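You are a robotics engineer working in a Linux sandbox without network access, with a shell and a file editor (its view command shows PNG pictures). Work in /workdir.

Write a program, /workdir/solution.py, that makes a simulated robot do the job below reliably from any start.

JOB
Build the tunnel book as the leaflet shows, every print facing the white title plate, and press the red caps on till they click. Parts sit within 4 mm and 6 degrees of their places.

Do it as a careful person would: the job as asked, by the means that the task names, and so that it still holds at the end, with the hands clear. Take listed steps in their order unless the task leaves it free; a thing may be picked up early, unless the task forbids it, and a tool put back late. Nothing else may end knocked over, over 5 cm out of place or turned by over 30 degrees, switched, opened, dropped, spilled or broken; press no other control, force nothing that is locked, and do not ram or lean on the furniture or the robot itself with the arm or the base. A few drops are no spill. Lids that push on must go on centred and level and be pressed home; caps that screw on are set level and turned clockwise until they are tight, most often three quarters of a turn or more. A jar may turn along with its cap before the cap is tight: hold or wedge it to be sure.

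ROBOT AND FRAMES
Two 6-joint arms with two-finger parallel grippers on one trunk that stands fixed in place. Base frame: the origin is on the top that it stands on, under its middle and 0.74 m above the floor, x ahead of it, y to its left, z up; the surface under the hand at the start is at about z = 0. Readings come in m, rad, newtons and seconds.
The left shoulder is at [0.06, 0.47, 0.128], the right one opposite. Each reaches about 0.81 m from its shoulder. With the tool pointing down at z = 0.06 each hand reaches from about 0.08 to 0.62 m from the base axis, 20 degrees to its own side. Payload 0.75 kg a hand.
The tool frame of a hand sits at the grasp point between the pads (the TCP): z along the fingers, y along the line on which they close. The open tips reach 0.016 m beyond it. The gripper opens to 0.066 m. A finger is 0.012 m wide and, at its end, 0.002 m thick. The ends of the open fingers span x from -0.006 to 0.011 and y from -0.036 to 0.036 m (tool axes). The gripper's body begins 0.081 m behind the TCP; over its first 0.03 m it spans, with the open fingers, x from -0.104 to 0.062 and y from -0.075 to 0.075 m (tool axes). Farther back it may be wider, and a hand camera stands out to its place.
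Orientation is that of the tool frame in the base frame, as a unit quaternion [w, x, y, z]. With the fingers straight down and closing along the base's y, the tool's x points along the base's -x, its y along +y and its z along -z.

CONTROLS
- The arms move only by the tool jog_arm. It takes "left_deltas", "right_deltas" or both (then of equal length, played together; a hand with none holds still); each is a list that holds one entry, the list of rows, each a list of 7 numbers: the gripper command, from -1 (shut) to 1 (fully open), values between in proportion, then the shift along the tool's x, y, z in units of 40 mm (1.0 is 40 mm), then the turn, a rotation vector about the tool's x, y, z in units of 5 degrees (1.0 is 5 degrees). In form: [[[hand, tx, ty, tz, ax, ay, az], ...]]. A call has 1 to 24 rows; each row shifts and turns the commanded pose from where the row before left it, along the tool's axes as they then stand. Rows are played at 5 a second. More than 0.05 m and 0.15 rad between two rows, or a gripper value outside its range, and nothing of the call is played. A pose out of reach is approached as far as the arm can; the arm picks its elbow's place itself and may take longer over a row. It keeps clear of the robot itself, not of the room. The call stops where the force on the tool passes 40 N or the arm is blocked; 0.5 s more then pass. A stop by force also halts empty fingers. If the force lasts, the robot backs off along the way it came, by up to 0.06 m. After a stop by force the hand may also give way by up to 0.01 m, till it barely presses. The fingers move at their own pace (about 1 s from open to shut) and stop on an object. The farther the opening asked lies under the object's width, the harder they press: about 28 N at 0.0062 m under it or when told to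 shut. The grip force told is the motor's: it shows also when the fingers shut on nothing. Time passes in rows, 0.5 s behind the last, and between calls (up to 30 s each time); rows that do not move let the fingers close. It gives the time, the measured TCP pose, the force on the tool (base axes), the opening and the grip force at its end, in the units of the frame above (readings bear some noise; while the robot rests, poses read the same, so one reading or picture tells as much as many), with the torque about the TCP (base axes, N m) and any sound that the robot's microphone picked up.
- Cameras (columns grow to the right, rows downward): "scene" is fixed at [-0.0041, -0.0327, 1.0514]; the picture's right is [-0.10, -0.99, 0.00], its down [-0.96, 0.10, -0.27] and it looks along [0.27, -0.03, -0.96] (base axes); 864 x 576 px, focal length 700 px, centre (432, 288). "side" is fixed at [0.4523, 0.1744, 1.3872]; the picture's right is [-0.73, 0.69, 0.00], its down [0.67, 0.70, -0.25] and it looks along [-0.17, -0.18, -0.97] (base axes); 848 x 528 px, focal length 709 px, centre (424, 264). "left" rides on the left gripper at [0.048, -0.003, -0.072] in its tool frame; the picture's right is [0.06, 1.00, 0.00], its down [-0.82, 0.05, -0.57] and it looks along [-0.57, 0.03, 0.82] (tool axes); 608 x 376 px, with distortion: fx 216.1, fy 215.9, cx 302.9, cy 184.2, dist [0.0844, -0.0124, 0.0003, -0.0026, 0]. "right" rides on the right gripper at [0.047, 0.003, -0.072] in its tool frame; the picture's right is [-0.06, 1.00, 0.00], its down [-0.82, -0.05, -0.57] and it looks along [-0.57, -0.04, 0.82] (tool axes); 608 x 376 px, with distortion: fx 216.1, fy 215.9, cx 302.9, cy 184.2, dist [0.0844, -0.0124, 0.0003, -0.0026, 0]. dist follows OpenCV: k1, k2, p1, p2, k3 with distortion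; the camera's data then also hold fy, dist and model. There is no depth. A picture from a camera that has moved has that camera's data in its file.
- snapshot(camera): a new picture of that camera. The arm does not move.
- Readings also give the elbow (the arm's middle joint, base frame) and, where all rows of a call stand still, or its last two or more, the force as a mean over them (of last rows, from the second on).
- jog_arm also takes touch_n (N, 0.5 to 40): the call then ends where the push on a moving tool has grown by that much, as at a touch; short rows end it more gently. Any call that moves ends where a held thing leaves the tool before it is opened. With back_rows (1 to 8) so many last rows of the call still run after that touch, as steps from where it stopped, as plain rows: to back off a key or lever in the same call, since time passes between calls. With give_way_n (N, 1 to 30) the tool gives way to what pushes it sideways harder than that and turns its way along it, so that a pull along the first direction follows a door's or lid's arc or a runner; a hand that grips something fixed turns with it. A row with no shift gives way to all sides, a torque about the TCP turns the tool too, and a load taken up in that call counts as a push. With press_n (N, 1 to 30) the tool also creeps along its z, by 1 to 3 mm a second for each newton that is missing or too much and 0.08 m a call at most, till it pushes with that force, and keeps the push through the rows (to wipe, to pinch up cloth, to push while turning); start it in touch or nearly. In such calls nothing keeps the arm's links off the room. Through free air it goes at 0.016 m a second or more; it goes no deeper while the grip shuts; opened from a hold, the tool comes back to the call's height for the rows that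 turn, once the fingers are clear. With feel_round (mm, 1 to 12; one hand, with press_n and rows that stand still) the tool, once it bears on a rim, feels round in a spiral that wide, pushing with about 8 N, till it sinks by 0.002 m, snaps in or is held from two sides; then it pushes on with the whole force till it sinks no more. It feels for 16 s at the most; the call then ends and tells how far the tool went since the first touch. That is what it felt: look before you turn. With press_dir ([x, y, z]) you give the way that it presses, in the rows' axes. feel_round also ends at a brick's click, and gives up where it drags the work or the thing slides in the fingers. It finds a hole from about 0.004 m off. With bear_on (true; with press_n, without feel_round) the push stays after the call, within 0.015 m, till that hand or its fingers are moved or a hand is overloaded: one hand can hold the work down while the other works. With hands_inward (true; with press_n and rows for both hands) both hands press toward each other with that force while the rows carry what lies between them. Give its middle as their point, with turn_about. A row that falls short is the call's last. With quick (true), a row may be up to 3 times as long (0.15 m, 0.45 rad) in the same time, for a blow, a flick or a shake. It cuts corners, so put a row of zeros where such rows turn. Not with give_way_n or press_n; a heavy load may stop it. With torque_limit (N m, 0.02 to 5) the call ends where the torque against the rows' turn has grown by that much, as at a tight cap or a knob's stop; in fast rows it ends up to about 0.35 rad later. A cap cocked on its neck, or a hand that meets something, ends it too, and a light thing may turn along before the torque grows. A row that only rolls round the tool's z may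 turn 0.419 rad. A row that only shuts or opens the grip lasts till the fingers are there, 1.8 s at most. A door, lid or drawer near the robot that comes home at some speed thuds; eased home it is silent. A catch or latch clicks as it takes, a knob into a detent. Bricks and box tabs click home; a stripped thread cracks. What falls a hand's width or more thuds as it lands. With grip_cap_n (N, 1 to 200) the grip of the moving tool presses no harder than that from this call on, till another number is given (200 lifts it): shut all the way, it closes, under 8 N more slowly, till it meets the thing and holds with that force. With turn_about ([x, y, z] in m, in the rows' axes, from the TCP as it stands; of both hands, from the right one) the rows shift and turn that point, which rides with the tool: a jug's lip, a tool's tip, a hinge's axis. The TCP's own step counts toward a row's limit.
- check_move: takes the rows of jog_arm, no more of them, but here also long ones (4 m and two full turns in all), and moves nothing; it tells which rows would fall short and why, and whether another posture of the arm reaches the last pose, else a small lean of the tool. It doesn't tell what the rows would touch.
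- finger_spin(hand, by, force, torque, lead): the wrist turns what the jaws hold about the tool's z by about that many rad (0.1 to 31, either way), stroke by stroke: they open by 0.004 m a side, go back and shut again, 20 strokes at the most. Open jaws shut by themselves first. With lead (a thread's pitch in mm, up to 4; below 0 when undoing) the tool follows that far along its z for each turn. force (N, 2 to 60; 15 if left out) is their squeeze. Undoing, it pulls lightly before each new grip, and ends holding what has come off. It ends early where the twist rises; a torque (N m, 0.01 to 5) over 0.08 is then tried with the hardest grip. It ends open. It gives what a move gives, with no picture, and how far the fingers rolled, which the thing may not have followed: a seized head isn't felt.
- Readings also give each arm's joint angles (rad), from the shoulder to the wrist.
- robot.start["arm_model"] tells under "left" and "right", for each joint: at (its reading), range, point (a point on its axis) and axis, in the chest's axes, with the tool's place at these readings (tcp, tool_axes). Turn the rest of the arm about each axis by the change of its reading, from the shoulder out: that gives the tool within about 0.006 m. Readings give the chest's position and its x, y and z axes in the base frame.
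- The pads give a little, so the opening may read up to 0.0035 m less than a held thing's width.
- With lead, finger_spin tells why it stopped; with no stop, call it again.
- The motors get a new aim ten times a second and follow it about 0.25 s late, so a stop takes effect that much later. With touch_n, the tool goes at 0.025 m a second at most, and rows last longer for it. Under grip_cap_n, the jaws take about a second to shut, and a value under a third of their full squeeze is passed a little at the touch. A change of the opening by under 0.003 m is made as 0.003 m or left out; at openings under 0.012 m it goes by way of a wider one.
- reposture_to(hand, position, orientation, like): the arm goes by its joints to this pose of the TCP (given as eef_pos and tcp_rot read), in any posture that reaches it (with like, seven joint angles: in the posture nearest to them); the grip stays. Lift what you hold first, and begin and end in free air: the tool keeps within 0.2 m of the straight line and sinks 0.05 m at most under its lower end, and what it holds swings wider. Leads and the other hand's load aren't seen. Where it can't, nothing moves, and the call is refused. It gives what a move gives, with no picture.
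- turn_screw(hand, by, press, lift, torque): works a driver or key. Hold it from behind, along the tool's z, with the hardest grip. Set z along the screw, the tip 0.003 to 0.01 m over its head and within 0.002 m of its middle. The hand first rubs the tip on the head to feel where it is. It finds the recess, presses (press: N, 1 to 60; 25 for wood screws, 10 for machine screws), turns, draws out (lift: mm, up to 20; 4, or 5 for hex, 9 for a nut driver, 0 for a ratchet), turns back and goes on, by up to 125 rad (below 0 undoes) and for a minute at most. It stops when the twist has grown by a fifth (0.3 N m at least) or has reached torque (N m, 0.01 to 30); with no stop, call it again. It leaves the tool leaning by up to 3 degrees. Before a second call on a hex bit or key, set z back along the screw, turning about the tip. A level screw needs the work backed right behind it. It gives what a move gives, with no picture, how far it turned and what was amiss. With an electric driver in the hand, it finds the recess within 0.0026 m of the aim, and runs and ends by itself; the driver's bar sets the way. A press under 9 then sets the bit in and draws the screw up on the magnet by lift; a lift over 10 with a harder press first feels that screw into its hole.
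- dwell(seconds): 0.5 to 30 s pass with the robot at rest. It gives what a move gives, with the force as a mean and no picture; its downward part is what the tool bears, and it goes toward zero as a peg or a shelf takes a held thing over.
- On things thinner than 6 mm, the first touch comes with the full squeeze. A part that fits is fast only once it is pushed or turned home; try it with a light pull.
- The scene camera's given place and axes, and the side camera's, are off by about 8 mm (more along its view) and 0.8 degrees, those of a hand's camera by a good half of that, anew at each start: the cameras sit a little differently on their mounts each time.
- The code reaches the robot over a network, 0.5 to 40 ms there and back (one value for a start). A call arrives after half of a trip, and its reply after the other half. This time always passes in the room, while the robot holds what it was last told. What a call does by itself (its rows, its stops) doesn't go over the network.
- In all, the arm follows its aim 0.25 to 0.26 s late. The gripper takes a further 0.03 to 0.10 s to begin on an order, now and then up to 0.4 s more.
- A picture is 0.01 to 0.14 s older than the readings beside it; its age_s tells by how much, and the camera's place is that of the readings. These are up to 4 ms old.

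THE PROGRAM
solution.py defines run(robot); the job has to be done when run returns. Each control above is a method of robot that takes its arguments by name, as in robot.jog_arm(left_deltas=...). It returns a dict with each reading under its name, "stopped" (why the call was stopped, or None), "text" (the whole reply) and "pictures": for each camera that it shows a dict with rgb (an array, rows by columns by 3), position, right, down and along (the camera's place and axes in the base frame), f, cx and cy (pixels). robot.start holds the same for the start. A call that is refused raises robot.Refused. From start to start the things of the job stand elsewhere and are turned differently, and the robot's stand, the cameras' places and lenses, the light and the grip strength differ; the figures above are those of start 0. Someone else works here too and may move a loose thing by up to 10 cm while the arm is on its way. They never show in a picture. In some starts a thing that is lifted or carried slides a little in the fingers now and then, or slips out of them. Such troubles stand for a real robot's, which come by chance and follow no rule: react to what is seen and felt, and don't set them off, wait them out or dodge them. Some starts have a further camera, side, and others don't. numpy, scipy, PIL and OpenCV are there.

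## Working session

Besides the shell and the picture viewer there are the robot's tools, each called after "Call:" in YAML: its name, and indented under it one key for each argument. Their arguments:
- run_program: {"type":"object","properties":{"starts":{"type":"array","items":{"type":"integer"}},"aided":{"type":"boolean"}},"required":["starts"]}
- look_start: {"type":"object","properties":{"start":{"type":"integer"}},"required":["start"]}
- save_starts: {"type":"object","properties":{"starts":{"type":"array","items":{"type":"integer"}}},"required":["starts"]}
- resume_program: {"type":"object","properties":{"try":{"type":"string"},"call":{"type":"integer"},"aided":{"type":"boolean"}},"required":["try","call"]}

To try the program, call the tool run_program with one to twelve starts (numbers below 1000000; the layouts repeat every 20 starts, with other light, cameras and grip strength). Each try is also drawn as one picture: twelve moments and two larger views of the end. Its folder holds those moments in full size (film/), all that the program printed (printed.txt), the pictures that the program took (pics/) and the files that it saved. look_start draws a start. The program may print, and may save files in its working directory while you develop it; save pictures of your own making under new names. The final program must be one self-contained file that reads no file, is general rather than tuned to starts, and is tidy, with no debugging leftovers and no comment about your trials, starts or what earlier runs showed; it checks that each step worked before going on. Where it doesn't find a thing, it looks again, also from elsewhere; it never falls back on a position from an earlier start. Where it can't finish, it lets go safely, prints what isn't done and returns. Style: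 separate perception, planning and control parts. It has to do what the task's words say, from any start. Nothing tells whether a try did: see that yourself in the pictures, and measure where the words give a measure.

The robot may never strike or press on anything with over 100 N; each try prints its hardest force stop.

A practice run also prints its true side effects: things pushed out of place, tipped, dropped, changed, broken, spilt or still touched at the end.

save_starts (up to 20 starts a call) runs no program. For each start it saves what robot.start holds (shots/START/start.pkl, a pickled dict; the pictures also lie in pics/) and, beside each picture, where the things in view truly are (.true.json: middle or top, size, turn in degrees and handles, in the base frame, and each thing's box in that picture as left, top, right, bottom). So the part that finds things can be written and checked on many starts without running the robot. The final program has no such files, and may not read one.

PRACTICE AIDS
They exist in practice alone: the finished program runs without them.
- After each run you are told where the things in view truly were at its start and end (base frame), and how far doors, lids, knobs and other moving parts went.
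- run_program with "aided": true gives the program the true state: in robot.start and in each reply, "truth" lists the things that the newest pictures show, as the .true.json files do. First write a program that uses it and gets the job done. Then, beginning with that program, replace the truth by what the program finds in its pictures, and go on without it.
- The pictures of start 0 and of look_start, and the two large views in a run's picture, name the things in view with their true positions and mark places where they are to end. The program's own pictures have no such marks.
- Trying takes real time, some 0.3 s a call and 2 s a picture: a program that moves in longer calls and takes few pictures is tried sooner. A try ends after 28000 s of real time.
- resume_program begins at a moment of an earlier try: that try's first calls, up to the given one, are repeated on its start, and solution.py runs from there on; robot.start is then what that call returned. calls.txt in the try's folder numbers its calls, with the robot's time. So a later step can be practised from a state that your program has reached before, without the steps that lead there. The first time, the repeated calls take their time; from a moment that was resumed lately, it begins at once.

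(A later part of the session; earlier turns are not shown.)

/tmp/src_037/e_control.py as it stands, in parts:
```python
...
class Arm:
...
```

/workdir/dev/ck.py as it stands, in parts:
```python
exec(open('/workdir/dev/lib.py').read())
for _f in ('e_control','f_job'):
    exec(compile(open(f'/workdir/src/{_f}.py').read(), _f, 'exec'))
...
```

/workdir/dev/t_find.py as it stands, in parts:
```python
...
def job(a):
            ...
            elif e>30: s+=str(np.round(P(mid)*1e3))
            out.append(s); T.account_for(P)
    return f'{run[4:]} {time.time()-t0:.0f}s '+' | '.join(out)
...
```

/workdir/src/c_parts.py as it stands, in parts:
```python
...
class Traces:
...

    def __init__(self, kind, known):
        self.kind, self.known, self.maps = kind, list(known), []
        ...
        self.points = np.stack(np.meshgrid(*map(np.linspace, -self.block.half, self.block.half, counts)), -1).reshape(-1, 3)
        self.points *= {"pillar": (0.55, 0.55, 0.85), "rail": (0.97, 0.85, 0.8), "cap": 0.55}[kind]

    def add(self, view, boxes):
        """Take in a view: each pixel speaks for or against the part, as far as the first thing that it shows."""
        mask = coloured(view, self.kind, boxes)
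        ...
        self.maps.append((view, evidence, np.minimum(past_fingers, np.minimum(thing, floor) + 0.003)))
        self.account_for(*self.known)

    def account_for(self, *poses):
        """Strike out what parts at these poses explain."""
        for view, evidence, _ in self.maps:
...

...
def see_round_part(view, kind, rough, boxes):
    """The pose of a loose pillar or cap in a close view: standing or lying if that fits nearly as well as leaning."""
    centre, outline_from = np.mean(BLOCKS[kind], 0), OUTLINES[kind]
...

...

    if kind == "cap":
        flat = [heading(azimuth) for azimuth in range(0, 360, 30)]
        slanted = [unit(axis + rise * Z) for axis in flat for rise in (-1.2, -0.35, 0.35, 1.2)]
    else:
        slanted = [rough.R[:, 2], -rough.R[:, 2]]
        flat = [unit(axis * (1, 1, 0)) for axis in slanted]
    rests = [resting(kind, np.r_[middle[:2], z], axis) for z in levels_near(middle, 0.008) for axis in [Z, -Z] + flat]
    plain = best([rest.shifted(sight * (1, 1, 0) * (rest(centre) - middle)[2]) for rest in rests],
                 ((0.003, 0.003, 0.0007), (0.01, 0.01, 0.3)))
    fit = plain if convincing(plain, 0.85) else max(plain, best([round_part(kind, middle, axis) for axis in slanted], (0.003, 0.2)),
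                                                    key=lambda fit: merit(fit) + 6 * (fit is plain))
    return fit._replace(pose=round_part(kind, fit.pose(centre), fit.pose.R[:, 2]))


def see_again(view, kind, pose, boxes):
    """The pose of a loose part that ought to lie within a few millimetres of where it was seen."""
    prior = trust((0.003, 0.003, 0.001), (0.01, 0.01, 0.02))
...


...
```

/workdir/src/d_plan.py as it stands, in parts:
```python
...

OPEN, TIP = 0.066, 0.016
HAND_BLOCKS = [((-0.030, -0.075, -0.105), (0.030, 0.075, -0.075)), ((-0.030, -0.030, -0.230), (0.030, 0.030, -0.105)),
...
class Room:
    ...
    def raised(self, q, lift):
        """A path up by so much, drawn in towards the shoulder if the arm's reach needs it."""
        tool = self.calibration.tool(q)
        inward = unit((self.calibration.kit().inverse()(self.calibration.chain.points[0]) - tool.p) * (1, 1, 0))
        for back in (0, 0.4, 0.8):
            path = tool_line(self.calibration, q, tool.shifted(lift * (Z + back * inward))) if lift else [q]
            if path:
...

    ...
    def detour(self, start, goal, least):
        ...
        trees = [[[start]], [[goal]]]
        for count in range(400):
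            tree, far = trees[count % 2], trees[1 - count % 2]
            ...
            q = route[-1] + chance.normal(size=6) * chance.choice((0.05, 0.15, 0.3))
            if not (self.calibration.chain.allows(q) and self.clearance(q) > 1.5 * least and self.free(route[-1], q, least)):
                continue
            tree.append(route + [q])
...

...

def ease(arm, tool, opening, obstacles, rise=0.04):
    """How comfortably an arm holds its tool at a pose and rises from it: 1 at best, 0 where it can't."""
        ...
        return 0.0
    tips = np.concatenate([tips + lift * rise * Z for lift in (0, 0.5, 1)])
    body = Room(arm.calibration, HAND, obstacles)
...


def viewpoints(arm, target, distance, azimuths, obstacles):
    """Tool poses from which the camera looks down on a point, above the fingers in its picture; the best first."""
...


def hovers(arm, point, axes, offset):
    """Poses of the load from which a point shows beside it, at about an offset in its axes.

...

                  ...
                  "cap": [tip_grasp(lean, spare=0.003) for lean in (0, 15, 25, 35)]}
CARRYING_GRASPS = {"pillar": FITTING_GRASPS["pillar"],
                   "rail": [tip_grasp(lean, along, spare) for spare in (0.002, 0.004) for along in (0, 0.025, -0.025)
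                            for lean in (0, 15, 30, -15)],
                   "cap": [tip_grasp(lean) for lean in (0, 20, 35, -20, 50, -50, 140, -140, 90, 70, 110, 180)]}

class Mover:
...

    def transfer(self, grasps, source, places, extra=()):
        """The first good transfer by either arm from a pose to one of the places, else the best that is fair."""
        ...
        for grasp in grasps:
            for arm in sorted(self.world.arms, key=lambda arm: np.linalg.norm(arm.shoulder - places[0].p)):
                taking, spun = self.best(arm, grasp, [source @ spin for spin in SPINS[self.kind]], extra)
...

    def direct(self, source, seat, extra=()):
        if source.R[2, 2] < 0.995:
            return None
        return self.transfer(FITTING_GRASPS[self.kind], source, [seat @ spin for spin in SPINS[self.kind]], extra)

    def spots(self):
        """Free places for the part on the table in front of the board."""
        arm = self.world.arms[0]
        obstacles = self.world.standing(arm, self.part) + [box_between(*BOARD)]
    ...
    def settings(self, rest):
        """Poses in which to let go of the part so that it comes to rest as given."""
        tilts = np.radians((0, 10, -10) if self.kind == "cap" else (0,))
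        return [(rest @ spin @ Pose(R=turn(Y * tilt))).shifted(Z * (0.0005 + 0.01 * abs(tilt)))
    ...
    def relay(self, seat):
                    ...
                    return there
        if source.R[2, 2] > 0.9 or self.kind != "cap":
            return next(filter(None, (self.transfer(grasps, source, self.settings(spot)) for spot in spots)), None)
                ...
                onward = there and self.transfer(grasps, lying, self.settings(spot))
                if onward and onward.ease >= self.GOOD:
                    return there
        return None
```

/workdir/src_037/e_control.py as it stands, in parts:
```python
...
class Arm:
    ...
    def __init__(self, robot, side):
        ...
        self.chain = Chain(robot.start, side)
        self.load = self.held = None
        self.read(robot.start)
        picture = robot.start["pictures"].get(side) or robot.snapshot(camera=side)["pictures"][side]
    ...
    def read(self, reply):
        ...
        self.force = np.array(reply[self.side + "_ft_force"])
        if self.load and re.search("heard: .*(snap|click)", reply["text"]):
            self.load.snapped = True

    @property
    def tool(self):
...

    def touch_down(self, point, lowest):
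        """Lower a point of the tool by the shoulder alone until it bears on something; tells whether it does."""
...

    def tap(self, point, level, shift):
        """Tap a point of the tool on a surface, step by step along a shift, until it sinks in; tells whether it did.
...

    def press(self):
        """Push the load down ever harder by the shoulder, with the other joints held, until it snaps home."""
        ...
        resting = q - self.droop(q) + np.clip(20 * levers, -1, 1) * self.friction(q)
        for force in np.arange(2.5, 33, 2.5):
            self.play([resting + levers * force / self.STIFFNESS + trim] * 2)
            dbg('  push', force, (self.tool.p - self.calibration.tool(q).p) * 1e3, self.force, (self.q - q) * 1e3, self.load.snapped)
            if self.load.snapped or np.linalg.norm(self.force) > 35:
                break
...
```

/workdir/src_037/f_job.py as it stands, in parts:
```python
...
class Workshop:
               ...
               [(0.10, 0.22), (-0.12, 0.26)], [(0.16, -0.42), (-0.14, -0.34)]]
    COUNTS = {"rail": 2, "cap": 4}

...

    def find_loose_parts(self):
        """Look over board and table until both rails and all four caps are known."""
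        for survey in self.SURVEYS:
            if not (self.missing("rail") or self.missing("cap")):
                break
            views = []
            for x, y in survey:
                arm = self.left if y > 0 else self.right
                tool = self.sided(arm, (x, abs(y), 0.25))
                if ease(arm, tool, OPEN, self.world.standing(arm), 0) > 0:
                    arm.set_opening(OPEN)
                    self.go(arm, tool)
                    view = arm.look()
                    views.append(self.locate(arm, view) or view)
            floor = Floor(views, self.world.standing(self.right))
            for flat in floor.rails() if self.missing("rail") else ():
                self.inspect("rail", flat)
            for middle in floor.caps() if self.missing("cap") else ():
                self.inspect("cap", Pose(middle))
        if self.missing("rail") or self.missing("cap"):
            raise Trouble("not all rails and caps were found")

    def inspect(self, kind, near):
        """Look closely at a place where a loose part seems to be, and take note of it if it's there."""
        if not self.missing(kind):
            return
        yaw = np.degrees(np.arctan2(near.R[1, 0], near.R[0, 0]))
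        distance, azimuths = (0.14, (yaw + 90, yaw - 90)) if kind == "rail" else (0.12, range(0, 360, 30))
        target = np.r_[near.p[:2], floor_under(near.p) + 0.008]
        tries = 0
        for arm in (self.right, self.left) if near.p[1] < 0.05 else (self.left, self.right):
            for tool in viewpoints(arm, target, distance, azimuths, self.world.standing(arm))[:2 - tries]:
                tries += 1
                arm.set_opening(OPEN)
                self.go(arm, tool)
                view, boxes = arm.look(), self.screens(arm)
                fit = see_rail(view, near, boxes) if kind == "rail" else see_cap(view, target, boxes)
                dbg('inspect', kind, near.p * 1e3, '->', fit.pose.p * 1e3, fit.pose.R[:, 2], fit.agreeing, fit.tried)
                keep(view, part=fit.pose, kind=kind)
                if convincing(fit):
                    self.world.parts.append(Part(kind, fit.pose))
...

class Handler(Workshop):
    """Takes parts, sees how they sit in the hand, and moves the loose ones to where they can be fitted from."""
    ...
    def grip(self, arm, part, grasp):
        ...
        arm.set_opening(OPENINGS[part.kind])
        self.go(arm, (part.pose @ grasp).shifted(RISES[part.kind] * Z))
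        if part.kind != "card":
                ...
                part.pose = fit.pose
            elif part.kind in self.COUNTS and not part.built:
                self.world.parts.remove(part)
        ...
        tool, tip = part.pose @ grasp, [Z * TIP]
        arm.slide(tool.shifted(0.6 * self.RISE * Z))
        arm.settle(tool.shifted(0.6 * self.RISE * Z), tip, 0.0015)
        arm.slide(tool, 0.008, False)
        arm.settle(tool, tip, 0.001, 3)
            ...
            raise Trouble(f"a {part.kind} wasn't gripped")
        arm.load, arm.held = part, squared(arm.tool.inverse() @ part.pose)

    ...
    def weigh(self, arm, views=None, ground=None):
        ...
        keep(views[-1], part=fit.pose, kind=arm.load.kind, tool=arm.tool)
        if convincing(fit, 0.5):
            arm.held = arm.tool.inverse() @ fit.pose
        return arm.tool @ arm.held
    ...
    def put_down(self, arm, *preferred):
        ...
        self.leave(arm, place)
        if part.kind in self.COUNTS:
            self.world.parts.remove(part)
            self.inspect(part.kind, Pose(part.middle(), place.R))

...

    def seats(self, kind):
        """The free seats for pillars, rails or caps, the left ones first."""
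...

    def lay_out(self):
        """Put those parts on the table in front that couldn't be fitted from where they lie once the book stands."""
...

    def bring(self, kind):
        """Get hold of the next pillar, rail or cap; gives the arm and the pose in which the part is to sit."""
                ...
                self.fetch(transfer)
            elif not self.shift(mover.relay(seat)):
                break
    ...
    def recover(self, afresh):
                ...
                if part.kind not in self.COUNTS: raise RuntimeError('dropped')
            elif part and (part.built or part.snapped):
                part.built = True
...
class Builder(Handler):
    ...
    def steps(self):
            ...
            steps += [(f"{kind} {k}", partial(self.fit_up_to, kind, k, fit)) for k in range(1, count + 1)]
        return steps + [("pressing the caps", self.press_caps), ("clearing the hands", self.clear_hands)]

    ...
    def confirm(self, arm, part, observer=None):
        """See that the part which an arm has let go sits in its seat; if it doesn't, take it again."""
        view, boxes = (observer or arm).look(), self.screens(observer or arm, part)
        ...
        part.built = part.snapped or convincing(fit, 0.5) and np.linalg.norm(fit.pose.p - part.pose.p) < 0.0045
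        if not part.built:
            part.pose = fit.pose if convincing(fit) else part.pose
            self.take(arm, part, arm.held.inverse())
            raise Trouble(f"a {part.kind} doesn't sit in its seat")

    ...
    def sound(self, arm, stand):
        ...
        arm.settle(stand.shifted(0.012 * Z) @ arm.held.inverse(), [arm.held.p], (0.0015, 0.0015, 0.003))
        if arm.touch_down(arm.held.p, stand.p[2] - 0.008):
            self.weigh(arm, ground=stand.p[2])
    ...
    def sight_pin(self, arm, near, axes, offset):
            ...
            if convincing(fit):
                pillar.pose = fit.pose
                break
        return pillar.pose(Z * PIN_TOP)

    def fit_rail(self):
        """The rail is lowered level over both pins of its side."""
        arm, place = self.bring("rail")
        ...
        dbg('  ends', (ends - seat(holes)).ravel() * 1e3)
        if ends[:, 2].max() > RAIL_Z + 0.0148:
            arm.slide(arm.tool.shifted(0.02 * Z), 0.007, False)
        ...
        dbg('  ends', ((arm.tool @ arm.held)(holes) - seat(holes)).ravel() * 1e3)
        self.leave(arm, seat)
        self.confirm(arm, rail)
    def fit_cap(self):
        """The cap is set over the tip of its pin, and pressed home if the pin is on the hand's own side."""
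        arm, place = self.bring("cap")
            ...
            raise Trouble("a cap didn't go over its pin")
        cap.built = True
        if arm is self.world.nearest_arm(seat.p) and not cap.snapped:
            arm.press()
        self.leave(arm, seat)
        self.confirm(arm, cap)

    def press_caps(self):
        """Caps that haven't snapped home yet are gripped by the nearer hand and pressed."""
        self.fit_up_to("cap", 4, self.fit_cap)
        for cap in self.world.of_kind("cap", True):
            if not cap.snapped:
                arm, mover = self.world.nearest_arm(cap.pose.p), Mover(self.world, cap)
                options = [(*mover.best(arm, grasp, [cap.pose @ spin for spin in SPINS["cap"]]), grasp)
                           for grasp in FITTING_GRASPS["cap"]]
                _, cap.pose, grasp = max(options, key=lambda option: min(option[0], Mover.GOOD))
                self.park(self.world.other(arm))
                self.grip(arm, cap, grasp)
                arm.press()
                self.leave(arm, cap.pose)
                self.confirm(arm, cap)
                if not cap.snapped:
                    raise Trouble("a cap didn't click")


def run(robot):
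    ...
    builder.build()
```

View /workdir/v/a.png

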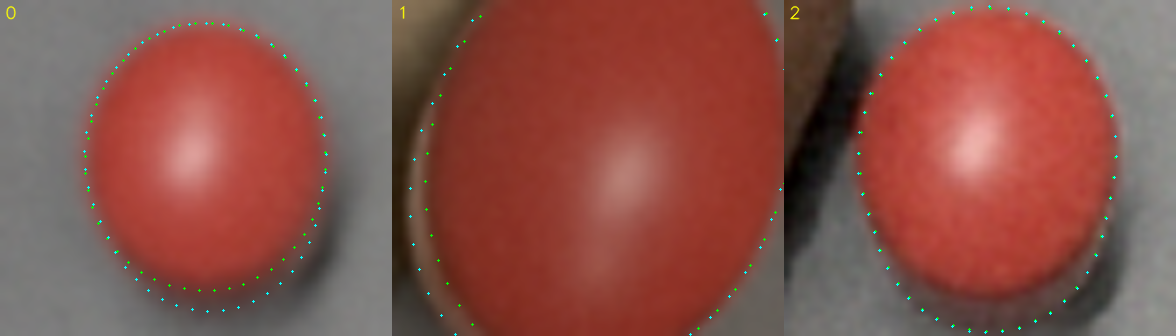

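```bash
cd /workdir && python3 - <<'E'
def edit(f,*pairs):
    s=open(f).read()
    for a,b in pairs:
        if isinstance(a,tuple):
            i=s.index(a[0]); j=s.index(a[1],i) if a[1] else len(s); s=s[:i]+b+s[j:]
        else:
            assert s.count(a)==1,(f,a,s.count(a)); s=s.replace(a,b)
    open(f,'w').write(s)
import inspect
open('dev/ed.py','w').write('''def edit(f,*pairs):
    f='/workdir/src/'+f+'.py'; s=open(f).read()
    for a,b in pairs:
        if isinstance(a,tuple):
            i=s.index(a[0]); j=s.index(a[1],i) if a[1] else len(s); s=s[:i]+b+s[j:]
        else:
            assert s.count(a)==1,(f,a,s.count(a)); s=s.replace(a,b)
    open(f,'w').write(s)
''')
exec(open('dev/ed.py').read())
edit('c_parts',
(('    if kind == "cap":\n        flat','def see_again'),'''    if kind == "cap":
        flat = [heading(azimuth) for azimuth in range(0, 360, 30)]
        slanted = [Z] + [unit(axis + rise * Z) for axis in flat for rise in (-1.2, -0.3, 0.3, 1.2)]
    else:
        slanted = [rough.R[:, 2], -rough.R[:, 2]]
        flat = [unit(axis * (1, 1, 0) + 1e-6 * X) for axis in slanted]
    levels = levels_near(middle, 0.008 if kind == "cap" else 0.02)
    rests = [resting(kind, np.r_[middle[:2], z], axis) for z in levels for axis in [Z, -Z] + flat]
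    fit = best([rest.shifted(sight * (1, 1, 0) * np.clip((rest(centre) - middle)[2], -0.02, 0.02)) for rest in rests],
               ((0.003, 0.003, 0.0007), (0.01, 0.01, 0.3)))
    if not convincing(fit, 0.66):
        fit = max(fit, best([round_part(kind, middle, axis) for axis in slanted], (0.003, 0.2)), key=merit)
    return fit._replace(pose=round_part(kind, fit.pose(centre), fit.pose.R[:, 2]))


'''),
("standing or lying if that fits nearly as well as leaning","standing or lying if that fits, else leaning"))

edit('d_plan',
("""            if not (self.calibration.chain.allows(q) and self.clearance(q) > 1.5 * least and self.free(route[-1], q, least)):
                continue""","""            tool = self.calibration.tool(q)
            if not (self.calibration.chain.allows(q) and tool.p[2] < 0.4 and tool.R[2, 2] < -0.5
                    and self.clearance(q) > 1.5 * least and self.free(route[-1], q, least)):
                continue"""),
("range(400)","range(800)"),
("def ease(arm,",'''def upward(tool):
    """The way up that keeps each finger in its own plane."""
    return unit(Z - tool.R[2, 1] * tool.R[:, 1])


def ease(arm,'''),
("tips + lift * rise * Z for","tips + lift * rise * upward(tool) for"),
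("def hovers(",'''def fingertip(arm, point, obstacles, way=np.zeros(3)):
    """The easiest pose in which the nearly shut fingers stand on a point and can draw it along a way; with its ease."""
    options = []
    for lean in (0, 15, 30):
        for axes in (leaning(azimuth, lean) for azimuth in range(0, 360, 20)):
            tool = Pose(point - axes @ (0.004 * -np.sign(lean), 0, TIP), axes)
            value = min(ease(arm, pose, NEARLY_SHUT, obstacles, 0.025) for pose in (tool, tool.shifted(way)))
            roll = abs(arm.calibration.solve(tool)[5] - arm.q[5]) if value else 0
            options.append((min(value, 0.7) - 0.01 * lean - 0.02 * roll, value, tool))
    return max(options, key=lambda option: option[0])[1:]


def hovers('''),
("OPEN, TIP = 0.066, 0.016","OPEN, NEARLY_SHUT, TIP = 0.066, 0.003, 0.016"),
('''CARRYING_GRASPS = {"pillar": FITTING_GRASPS["pillar"],''','''CARRYING_GRASPS = {"pillar": FITTING_GRASPS["pillar"] + [stem_grasp(lean, 0.014) for lean in (45, -45, 90)],'''),
("(0, 20, 35, -20, 50, -50, 140,","(0, 20, 35, -20, 50, -50, 60, 140,"),
("def transfer(self, grasps, source, places, extra=()):","def transfer(self, grasps, source, places, extra=(), arms=None):"),
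("sorted(self.world.arms, key","sorted(arms or self.world.arms, key"),
(("    def direct(","    def spots("),'''    def direct(self, source, seat, extra=()):
        """A transfer to a seat. Rails and caps need the steadier hand, which is that of the seat's own side."""
        if source.R[2, 2] < 0.998:
            return None
        arms = self.world.arms if self.kind == "pillar" else [self.world.nearest_arm(seat.p)]
        return self.transfer(FITTING_GRASPS[self.kind], source, [seat @ spin for spin in SPINS[self.kind]], extra, arms)

'''),
('(0, 10, -10) if','(0, 10, -10, 18, -18) if'),
('''        if source.R[2, 2] > 0.9 or self.kind != "cap":''','''        if source.R[2, 2] > 0.9 or self.kind == "rail":'''),
(("                if onward and onward.ease >= self.GOOD:",None),'''                if onward and onward.ease >= self.GOOD:
                    return there
        return None

    def pull(self):
        """How a fingertip on its top can draw the part to where it has more room: arm, tool pose and way; or None."""
        middle, points = self.part.middle(), self.part.pose(self.part.points())
        top = middle + Z * (1 - entry(middle + Z, -Z, self.part.box()))
        obstacles = self.world.standing(self.world.arms[0], self.part)
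        walls = obstacles + [box_between(*BOARD)] * int(middle[2] < FLOOR_Z)
        front = unit(np.array([-0.15, -0.1, middle[2]]) - middle)

        def room(way):
            return sum(gap(points + share * way, walls, 0.02) for share in (0.3, 1)) + 0.2 * way @ front

        for way in sorted((0.03 * heading(azimuth) for azimuth in range(0, 360, 30)), key=room, reverse=True)[:4]:
            for arm in sorted(self.world.arms, key=lambda arm: np.linalg.norm(arm.shoulder - middle)):
                value, tool = fingertip(arm, top, self.world.standing(arm, self.part), way)
                if value > 0.5 * self.FAIR:
                    return arm, tool, way
        return None
'''))

edit('e_control',
("        self.load = self.held = None\n","        self.load = self.held = self.work = None\n"),
(('        if self.load and re.search','    @property'),'''        for sound in re.findall("snap|click|pop", "".join(re.findall("heard: .*", reply["text"]))) if self.work else ():
            self.work.snapped = sound != "pop"

'''),
(("    def touch_down(","    def tap("),'''    def touch_down(self, point, level):
        """Lower a point of the tool by the shoulder alone until it bears on a level; tells whether it does.

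        A halt well above the level may be friction, so it has to last longer to count.
        """
        down, heights = self.start_down(point), [np.inf] * 5 + [self.tool(point)[2]]
        while heights[-1] > level - 0.008 and len(heights) < 25:
            if heights[-3 if heights[-1] < level + 0.0015 else -6] - heights[-1] < 0.001:
                return True
            self.play([self.aim + 1.5 * down])
            heights.append(self.tool(point)[2])
            dbg('    down', self.tool(point) * 1e3)
        return False

'''),
(("    def press(","        for force in"),'''    def press(self, part):
        """Push the fingertips down on a part ever harder by the shoulder, with the other joints held, until it snaps home."""
        q, trim, self.work = self.q, np.zeros(6), part
        tool, jacobian = self.chain.jacobian(q)
        levers = -jacobian.T @ np.r_[Z, np.cross(tool.R[:, 2] * TIP, Z)]
        resting = q - self.droop(q) + np.clip(20 * levers, -1, 1) * self.friction(q)
'''),
("(self.q - q) * 1e3, self.load.snapped)","part.snapped)"),
("if self.load.snapped or np.linalg.norm(self.force) > 35:","if part.snapped or np.linalg.norm(self.force) > 35 or self.tool.p[2] < self.calibration.tool(q).p[2] - 0.008:"))

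edit('f_job',
('COUNTS = {"rail": 2, "cap": 4}','COUNTS = {"pillar": 4, "rail": 2, "cap": 4}'),
(("    def find_loose_parts(","class Handler"),'''    def find_loose_parts(self):
        """Look over board and table until all pillars, rails and caps are known."""
        views = []
        for survey in self.SURVEYS:
            if not any(map(self.missing, self.COUNTS)):
                return
            for x, y in survey:
                arm = self.left if y > 0 else self.right
                tool = self.sided(arm, (x, abs(y), 0.25))
                if ease(arm, tool, OPEN, self.world.standing(arm), 0) > 0:
                    arm.set_opening(OPEN)
                    self.go(arm, tool)
                    view = arm.look()
                    if not self.locate(arm, view):
                        view.pose = arm.calibration.camera(arm.q)
                    views.append((view, self.screens(arm)))
            for kind in filter(self.missing, self.COUNTS):
                traces = self.traces(kind, views)
                for _ in range(self.missing(kind) + 1):
                    rough = self.missing(kind) and traces.find()
                    if rough:
                        self.inspect(traces, rough)
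        if any(map(self.missing, self.COUNTS)):
            raise Trouble(f"a {next(filter(self.missing, self.COUNTS))} wasn't found")

    def traces(self, kind, views=()):
        return Traces(kind, [part.pose for part in self.world.parts if part.kind == kind], views)

    def inspect(self, traces, rough):
        """Look closely at a place where a loose part seems to be, and take note of it if it's there."""
        part, eyes = Part(traces.kind, rough), []
        yaw = np.degrees(np.arctan2(rough.R[1, 0], rough.R[0, 0]))
        azimuths = yaw + np.array([90, -90, 60, -60, 120, -120]) if part.kind == "rail" else range(0, 360, 30)
        self.world.parts.append(part)
        for arm in sorted(self.world.arms * 2, key=lambda arm: np.linalg.norm(arm.tool.p - rough.p)):
            tools = viewpoints(arm, part, azimuths, self.world.standing(arm, part))
            tool = next((tool for tool in tools if all(np.linalg.norm(tool.p - eye) > 0.04 for eye in eyes)), None)
            if not tool or len(eyes) == 2:
                continue
            eyes.append(tool.p)
            arm.set_opening(OPEN)
            self.go(arm, tool)
            view, boxes = arm.look(), self.screens(arm, part)
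            traces.add(view, boxes)
            for guess in (part.pose, traces.refine(part.pose)[1])[len(traces.maps) > 1:]:
                fit = see_rail(view, guess, boxes) if part.kind == "rail" else see_round_part(view, part.kind, guess, boxes)
                dbg('inspect', part.kind, guess.p * 1e3, '->', fit.pose.p * 1e3, fit.pose.R[:, 2], fit.agreeing, fit.tried)
                keep(view, part=fit.pose, kind=part.kind)
                if convincing(fit, 0.75 - 0.07 * len(eyes)) and not traces.knows(fit.pose):
                    part.pose = fit.pose
                    traces.account_for(fit.pose)
                    return
        self.world.parts.remove(part)
        traces.strike_out(rough)


'''),
("""        self.go(arm, (part.pose @ grasp).shifted(RISES[part.kind] * Z))""","""        self.go(arm, (part.pose @ grasp).shifted(RISES[part.kind] * upward(part.pose @ grasp)))"""),
("""            elif part.kind in self.COUNTS and not part.built:""","""            elif not convincing(fit, 0.45):"""),
(("        arm.slide(tool.shifted(0.6 * self.RISE * Z))","        arm.slide(tool, 0.008"),'''        above = tool.shifted(0.6 * self.RISE * upward(tool))
        arm.slide(above)
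        arm.settle(above, tip, 0.0015)
'''),
("        arm.load, arm.held = part, squared(","        arm.load, arm.work, arm.held = part, part, squared("),
("self.inspect(part.kind, Pose(part.middle(), place.R))","self.inspect(self.traces(part.kind), place)"),
("        if convincing(fit, 0.5):\n            arm.held","        if convincing(fit, 0.7 if ground else 0.5):\n            arm.held"),
("    def seats(self, kind):",'''    def draw_out(self, mover):
        """Draw a part that can't be gripped where it lies a little way off, with a fingertip; tells whether it could be reached."""
        pull, part = mover.pull(), mover.part
        if pull:
            arm, tool, way = pull
            dbg('pull', arm.side, part.kind, tool.p * 1e3, way * 1e3)
            arm.set_opening(NEARLY_SHUT)
            self.go(arm, tool.shifted(0.025 * Z))
            arm.slide(tool.shifted(0.008 * Z), 0.008)
            arm.settle(tool.shifted(0.008 * Z), [Z * TIP], 0.0015)
            for goal in (tool.shifted(-0.003 * Z), tool.shifted(way - 0.003 * Z), tool.shifted(way + 0.025 * Z)):
                arm.slide(goal, 0.004, False)
            self.world.parts.remove(part)
            self.inspect(self.traces(part.kind), part.pose.shifted(0.7 * way))
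        return bool(pull)

    def seats(self, kind):'''),
(("    def lay_out(","    def bring("),'''    def improve(self, mover, seat, transfer):
        """Bring a loose part to a better place for its seat; tells whether anything could be done."""
        return self.shift(mover.relay(seat)) or not transfer and self.draw_out(mover)

    def lay_out(self):
        """Put those parts on the table in front that couldn't be fitted from where they lie once the book stands."""
        for kind in ("rail", "cap"):
            for _ in range(self.COUNTS[kind] + 4):
                if not any(self.improve(mover, seat, transfer) for seat, mover, transfer in self.allot(kind, [FINISHED_BOOK])
                           if not transfer or transfer.ease < 0.5):
                    break

'''),
("            elif not self.shift(mover.relay(seat)):","            elif not self.improve(mover, seat, transfer):"),
("        if part.kind in self.COUNTS:\n            fit = see_again","        if part.kind in SOLIDS:\n            fit = see_again"),
("""        if not part.built:
            part.pose = fit.pose if convincing(fit) else part.pose
""","""        if convincing(fit) and (part.kind == "cap" or not part.built):
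            part.pose = fit.pose
        if not part.built:
"""),
("arm.touch_down(arm.held.p, stand.p[2] - 0.008)","arm.touch_down(arm.held.p, stand.p[2])"),
("""                pillar.pose = fit.pose
                break
""","""                pillar.pose = fit.pose
                break
        else:
            if not self.world.setbacks:
                raise Trouble("a pin wasn't seen")
"""),
(("        if ends[:, 2].max() > RAIL_Z + 0.0148:","        self.leave(arm, seat)"),'''        if ends[:, 2].max() < RAIL_Z + 0.015:
            arm.guide([seat.shifted(height * Z) for height in (0.006, 0.003, 0.001)])
        dbg('  ends', ((arm.tool @ arm.held)(holes) - seat(holes)).ravel() * 1e3)
        if (arm.tool @ arm.held).p[2] > RAIL_Z + 0.007:
            arm.slide(arm.tool.shifted(0.02 * Z), 0.007, False)
            raise Trouble("a rail didn't go over its pins")
'''),
("The cap is set over the tip of its pin, and pressed home if the pin is on the hand's own side.","The cap is set over the tip of its pin."),
(("        cap.built = True\n        if arm is","def run("),'''        cap.built = True
        self.leave(arm, seat)
        self.confirm(arm, cap)

    def press_caps(self):
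        """Caps that haven't snapped home are pressed with the fingertips."""
        for cap in self.world.of_kind("cap", True):
            if cap.snapped:
                continue
            arm = self.world.nearest_arm(cap.pose.p)
            bearers = [cap] + self.world.of_kind("pillar", True)
            _, tool = fingertip(arm, np.r_[cap.pose(Z * CAP_WALL)[:2], CAP_Z + CAP_HEIGHT + 0.002], self.world.standing(arm, *bearers))
            self.go(arm, tool.shifted(0.025 * Z))
            arm.set_opening(NEARLY_SHUT)
            arm.slide(tool.shifted(0.005 * Z), 0.008)
            arm.settle(tool.shifted(0.005 * Z), [Z * TIP], (0.0008, 0.0008, 0.002))
            arm.slide(tool, 0.002, False)
            arm.press(cap)
            arm.slide(tool.shifted(0.025 * Z), 0.008, False)
            arm.set_opening(OPENINGS["cap"])
            self.confirm(arm, cap)
            if not cap.snapped:
                raise Trouble("a cap didn't click")


'''),
("""            fit()

""","""            fit()
        self.press_caps()

"""),
('[("pressing the caps", self.press_caps), ("clearing','[("clearing'),
("""            self.take(arm, part, arm.held.inverse())
""","""            if part.kind == "cap":
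                self.world.parts.remove(part)
            else:
                self.take(arm, part, arm.held.inverse())
"""),
("if it doesn't, take it again.","if it doesn't, take it again or seek it anew."),
)
edit('c_parts',
("    def __init__(self, kind, known):","    def __init__(self, kind, known, views=()):"),
(""""cap": 0.55}[kind]
""",""""cap": 0.55}[kind]
        for view, boxes in views:
            self.add(view, boxes)
"""),
("        self.account_for(*self.known)\n","        self.strike_out(*self.known)\n"),
('''    def account_for(self, *poses):
        """Strike out what parts at these poses explain."""''','''    def knows(self, pose):
        return any(np.linalg.norm(pose(self.block.pose.p) - other(self.block.pose.p)) < 0.008 for other in self.known)

    def account_for(self, pose):
        self.known.append(pose)
        self.strike_out(pose)

    def strike_out(self, *poses):
        """Ignore what parts at these poses would explain."""'''))
edit('d_plan',
(("def viewpoints(","def fingertip("),'''def viewpoints(arm, part, azimuths, obstacles):
    """Tool poses from which the camera looks down on a part, above the fingers in its picture; the best first."""
    found, target, everything = [], part.middle(), obstacles + [part.box()]
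    distance = 0.12 if part.kind == "cap" else 0.14
    for farther, lean in [(farther, lean) for farther in (0, 0.04, 0.09) for lean in (10, 25, 40)]:
        for azimuth in azimuths:
            axes = leaning(azimuth, lean)
            sight = axes @ arm.calibration.mount.R @ unit((0, -0.47, 1))
            eye = target - (distance + farther) * sight
            tool = Pose(eye - axes @ arm.calibration.mount.p, axes)
            if not hidden(eye, target[None], obstacles)[0] and (part.kind != "pillar" or abs(sight @ part.pose.R[:, 2]) < 0.96):
                if ease(arm, tool, OPEN, everything, 0) > 0.9 and gap(tool(hand_points(OPEN)), everything + FLOORS) > 0.012:
                    roll = abs(arm.calibration.solve(tool)[5] - arm.q[5])
                    askew = abs(heading(azimuth) @ part.pose.R[:, 0]) * (part.kind == "rail")
                    found.append((25 * farther + lean / 15 + 0.2 * roll + 3 * askew, tool))
        if len(found) > 3:
            break
    return [tool for _, tool in sorted(found, key=lambda option: option[0])]


'''))
E
sed -i 's/T.account_for(P)/T.strike_out(P)/' dev/t_find.py; OMP_NUM_THREADS=1 python3 dev/t_find.py | sed 's/ 100%//g' ; cat > /tmp/a.py <<'E'
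exec(open('/workdir/dev/ck.py').read())
for run,ck,kind in (('037_start11','t655','cap'),('037_start12','t458','rail'),('037_start18','t612','cap')):
    b=load(run,ck); t0=time.time()
    for seat,m,t in b.allot(kind):
        r=m.relay(seat); p=m.pull()
        print(run,m.part.pose.p*1e3,t and t.ease,r and (r.arm.side,r.ease,r.place.p*1e3),p and (p[0].side,p[1].p*1e3,p[1].R[:,2],p[2]*1e3),round(time.time()-t0))
E
python3 /tmp/a.py
```

```text
start4 23s r3.8/1>1>1 97% | r2.4/2>7>1 97% | - | c2.9/4>3>1 | c2.6/4>2>1 | c2.5/3>2>1 68% | c1.9/3>2>2 | -
start7 9s r1.7/2>2>1 95% | r1.6/1>1>1 93% | - | c0.8/1>1>1 | c0.8/1>1>1 | -
start9 8s r1.2/3>1>1 89% | r0.3/5>5>0 96% | - | c1.7/1>0>1 | c0.8/1>1>0 | c0.9/5>5>1 | c0.8/17>2>1 | -
start10 11s r1.8/1>1>1 89% | r1.0/2>3>1 88% | - | c1.8/0>0>1 | c1.0/1>1>1 | c0.8/2>2>1 | c0.9/2>3>1 | -
start11 9s r1.6/1>1>1 92% | r1.4/2>2>1 85% | - | c1.7/2>1>1 | c1.4/3>3>1 | c1.1/1>1>1 | c0.8/2>2>1 | -
start12 12s r1.6/2>1>1 88% | r1.2/9>2>1 98% tilt 35/35 | - | c1.8/0>1>1 | c1.4/3>2>1 95% tilt 90/90 | c0.8/2>2>1 | c0.8/1>1>1 85% | -
start13 9s r1.7/2>1>1 94% | r1.5/3>3>1 96% | - | c1.5/3>1>1 | c0.8/2>2>1 | c0.7/4>2>2 | c0.5/10>3>1 | -
start14 21s r2.7/2>1>1 94% | r2.5/2>3>1 88% tilt 13/13 | - | c3.4/1>1>1 | c1.9/1>1>1 72% | c1.9/3>3>1 | c0.9/1>1>0 | -
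start15 7s r1.7/1>2>0 91% | r1.6/1>1>0 93% | - | c1.8/1>1>1 | c0.9/2>2>0 | c0.8/1>1>0 | c0.8/1>3>1 | -
start16 11s r1.8/1>1>1 99% | r1.7/2>2>1 94% | - | c1.8/1>2>1 | c1.8/1>1>1 | c1.2/5>2>1 | c0.8/1>0>0 | -
start17 13s r1.5/1>4>1 89% tilt 12/13 | r0.4/12>4>2 91% | - | c1.5/4>2>1 | c0.8/2>2>1 | c0.8/2>2>1 | c0.8/4>4>1 87% tilt 90/87 | -
start18 11s r1.6/1>2>0 89% | r1.2/1>1>1 91% | - | c1.7/1>1>1 | c0.9/5>3>1 91% tilt 90/90 | c0.8/2>2>1 | c0.9/2>2>0 | -
start10 8s r1.9/8>7>1 83% tilt 3/4 | r0.2/179[17. -5. 50.]
start4 9s r0.9/17 | -
start11 1s c0.8/5>3>0 97% tilt 90/87 | -
allot cap [-100]
037_start11 [-97.38 110.04  26.72] None None ('left', array([-98.3 , 100.67,  51.51]), array([ 0.47,  0.17, -0.87]), array([-25.98,  15.  ,   0.  ])) 2
allot rail [-100. -100.   85. -100.]
037_start12 [  70.55 -401.38    0.12] None None ('right', array([  70.54, -401.37,   25.12]), array([ 0.,  0., -1.]), array([-15.  , -25.98,   0.  ])) 1
037_start12 [   1.3  -271.7    18.26] 1.0 ('right', 1.0, array([-185.  ,   10.03,    0.5 ])) ('right', array([   1.3 , -271.72,   43.26]), array([ 0.,  0., -1.]), array([-25.98, -15.  ,   0.  ])) 1
allot cap [85.]
037_start18 [-144.66 -174.06    0.83] 1.0 ('right', 1.0, array([-185.  , -149.47,    0.5 ])) ('right', array([-144.66, -174.06,   33.83]), array([ 0.,  0., -1.]), array([-25.98,  15.  ,   0.  ])) 1
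```

```bash
cd /workdir && cat > /tmp/a.py <<'E'
exec(open('/workdir/dev/ck.py').read())
run='037_start7'; b=load(run,'5'); boxes=b.world.standing(b.right)
n=[int(l[1:].split()[0]) for l in open(f'runs/{run}/dbg.txt') if ' locate ' in l][20]
L=open(f'/workdir/runs/{run}/dbg.txt').read().split('\n')
lo=[int(l[1:].split()[0]) for l in L if 'STEP 5 ' in l][0]; hi=[int(l[1:].split()[0]) for l in L if 'STEP 6 ' in l][0]
ims=[]
for n in [n for n in (int(l[1:].split()[0]) for l in L if ' locate ' in l) if lo<n<=hi]:
    T=Traces('cap',[])
    v=kept(run,n); tool=v.pose@b.right.calibration.mount.inverse()
    sections = tool(np.reshape(fingers(OPEN), (2, -1, 10, 3)))
    v.blank_out([finger[k:k + 2].reshape(-1, 3) for finger in sections for k in range(11)], 2); T.add(v,boxes)
    im=v.rgb[...,::-1].copy(); im[T.maps[0][2]<0.11,0]=150; ims.append(im)
mont(ims,2,'/workdir/v/a.png',0.8,range(3))
E
python3 /tmp/a.py
```

```text
(no output)
```

View /workdir/v/a.png

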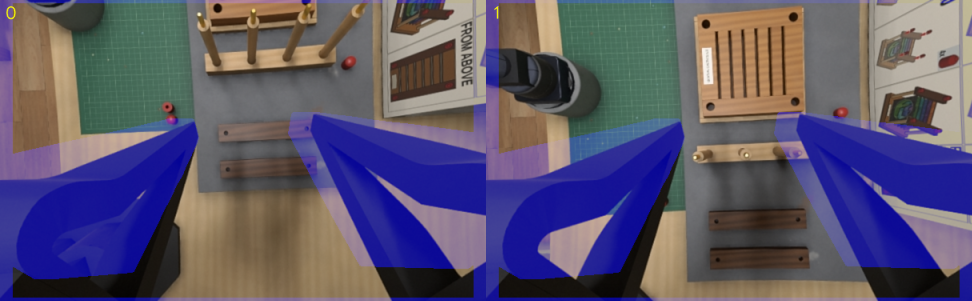

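```bash
cd /workdir && ls && wc -l src/* && cat dev/j.sh && cat dev/sum.sh
```

```text
dev
pics
runs
shots
solution.py
src
src_037
start0
v
   176 src/a_head.py
   435 src/b_vision.py
   337 src/c_parts.py
   441 src/d_plan.py
   213 src/e_control.py
   623 src/f_job.py
  2225 total
#!/bin/bash
# usage: j.sh [STOP] [checkpoint]
cd /workdir; RESUME=$2 dev/build.sh src/a_head.py src/b_vision.py src/c_parts.py src/d_plan.py src/e_control.py src/f_job.py
echo "STOP = ${1:-None}" >> solution.py
#!/bin/bash
# summary of the last N runs
cd /workdir; for d in $(ls -d runs/* | tail -${1:-1}); do echo "== $d $(grep -c STEP $d/dbg.txt) steps; last: $(grep STEP $d/dbg.txt | tail -1) | $(tail -n 3 $d/printed.txt | head -c 150 | tr '\n' ' ')"; grep -E "TROUBLE|LOST|Error|refused|felt" $d/dbg.txt | cut -c1-130 | head -${2:-8}; done
```

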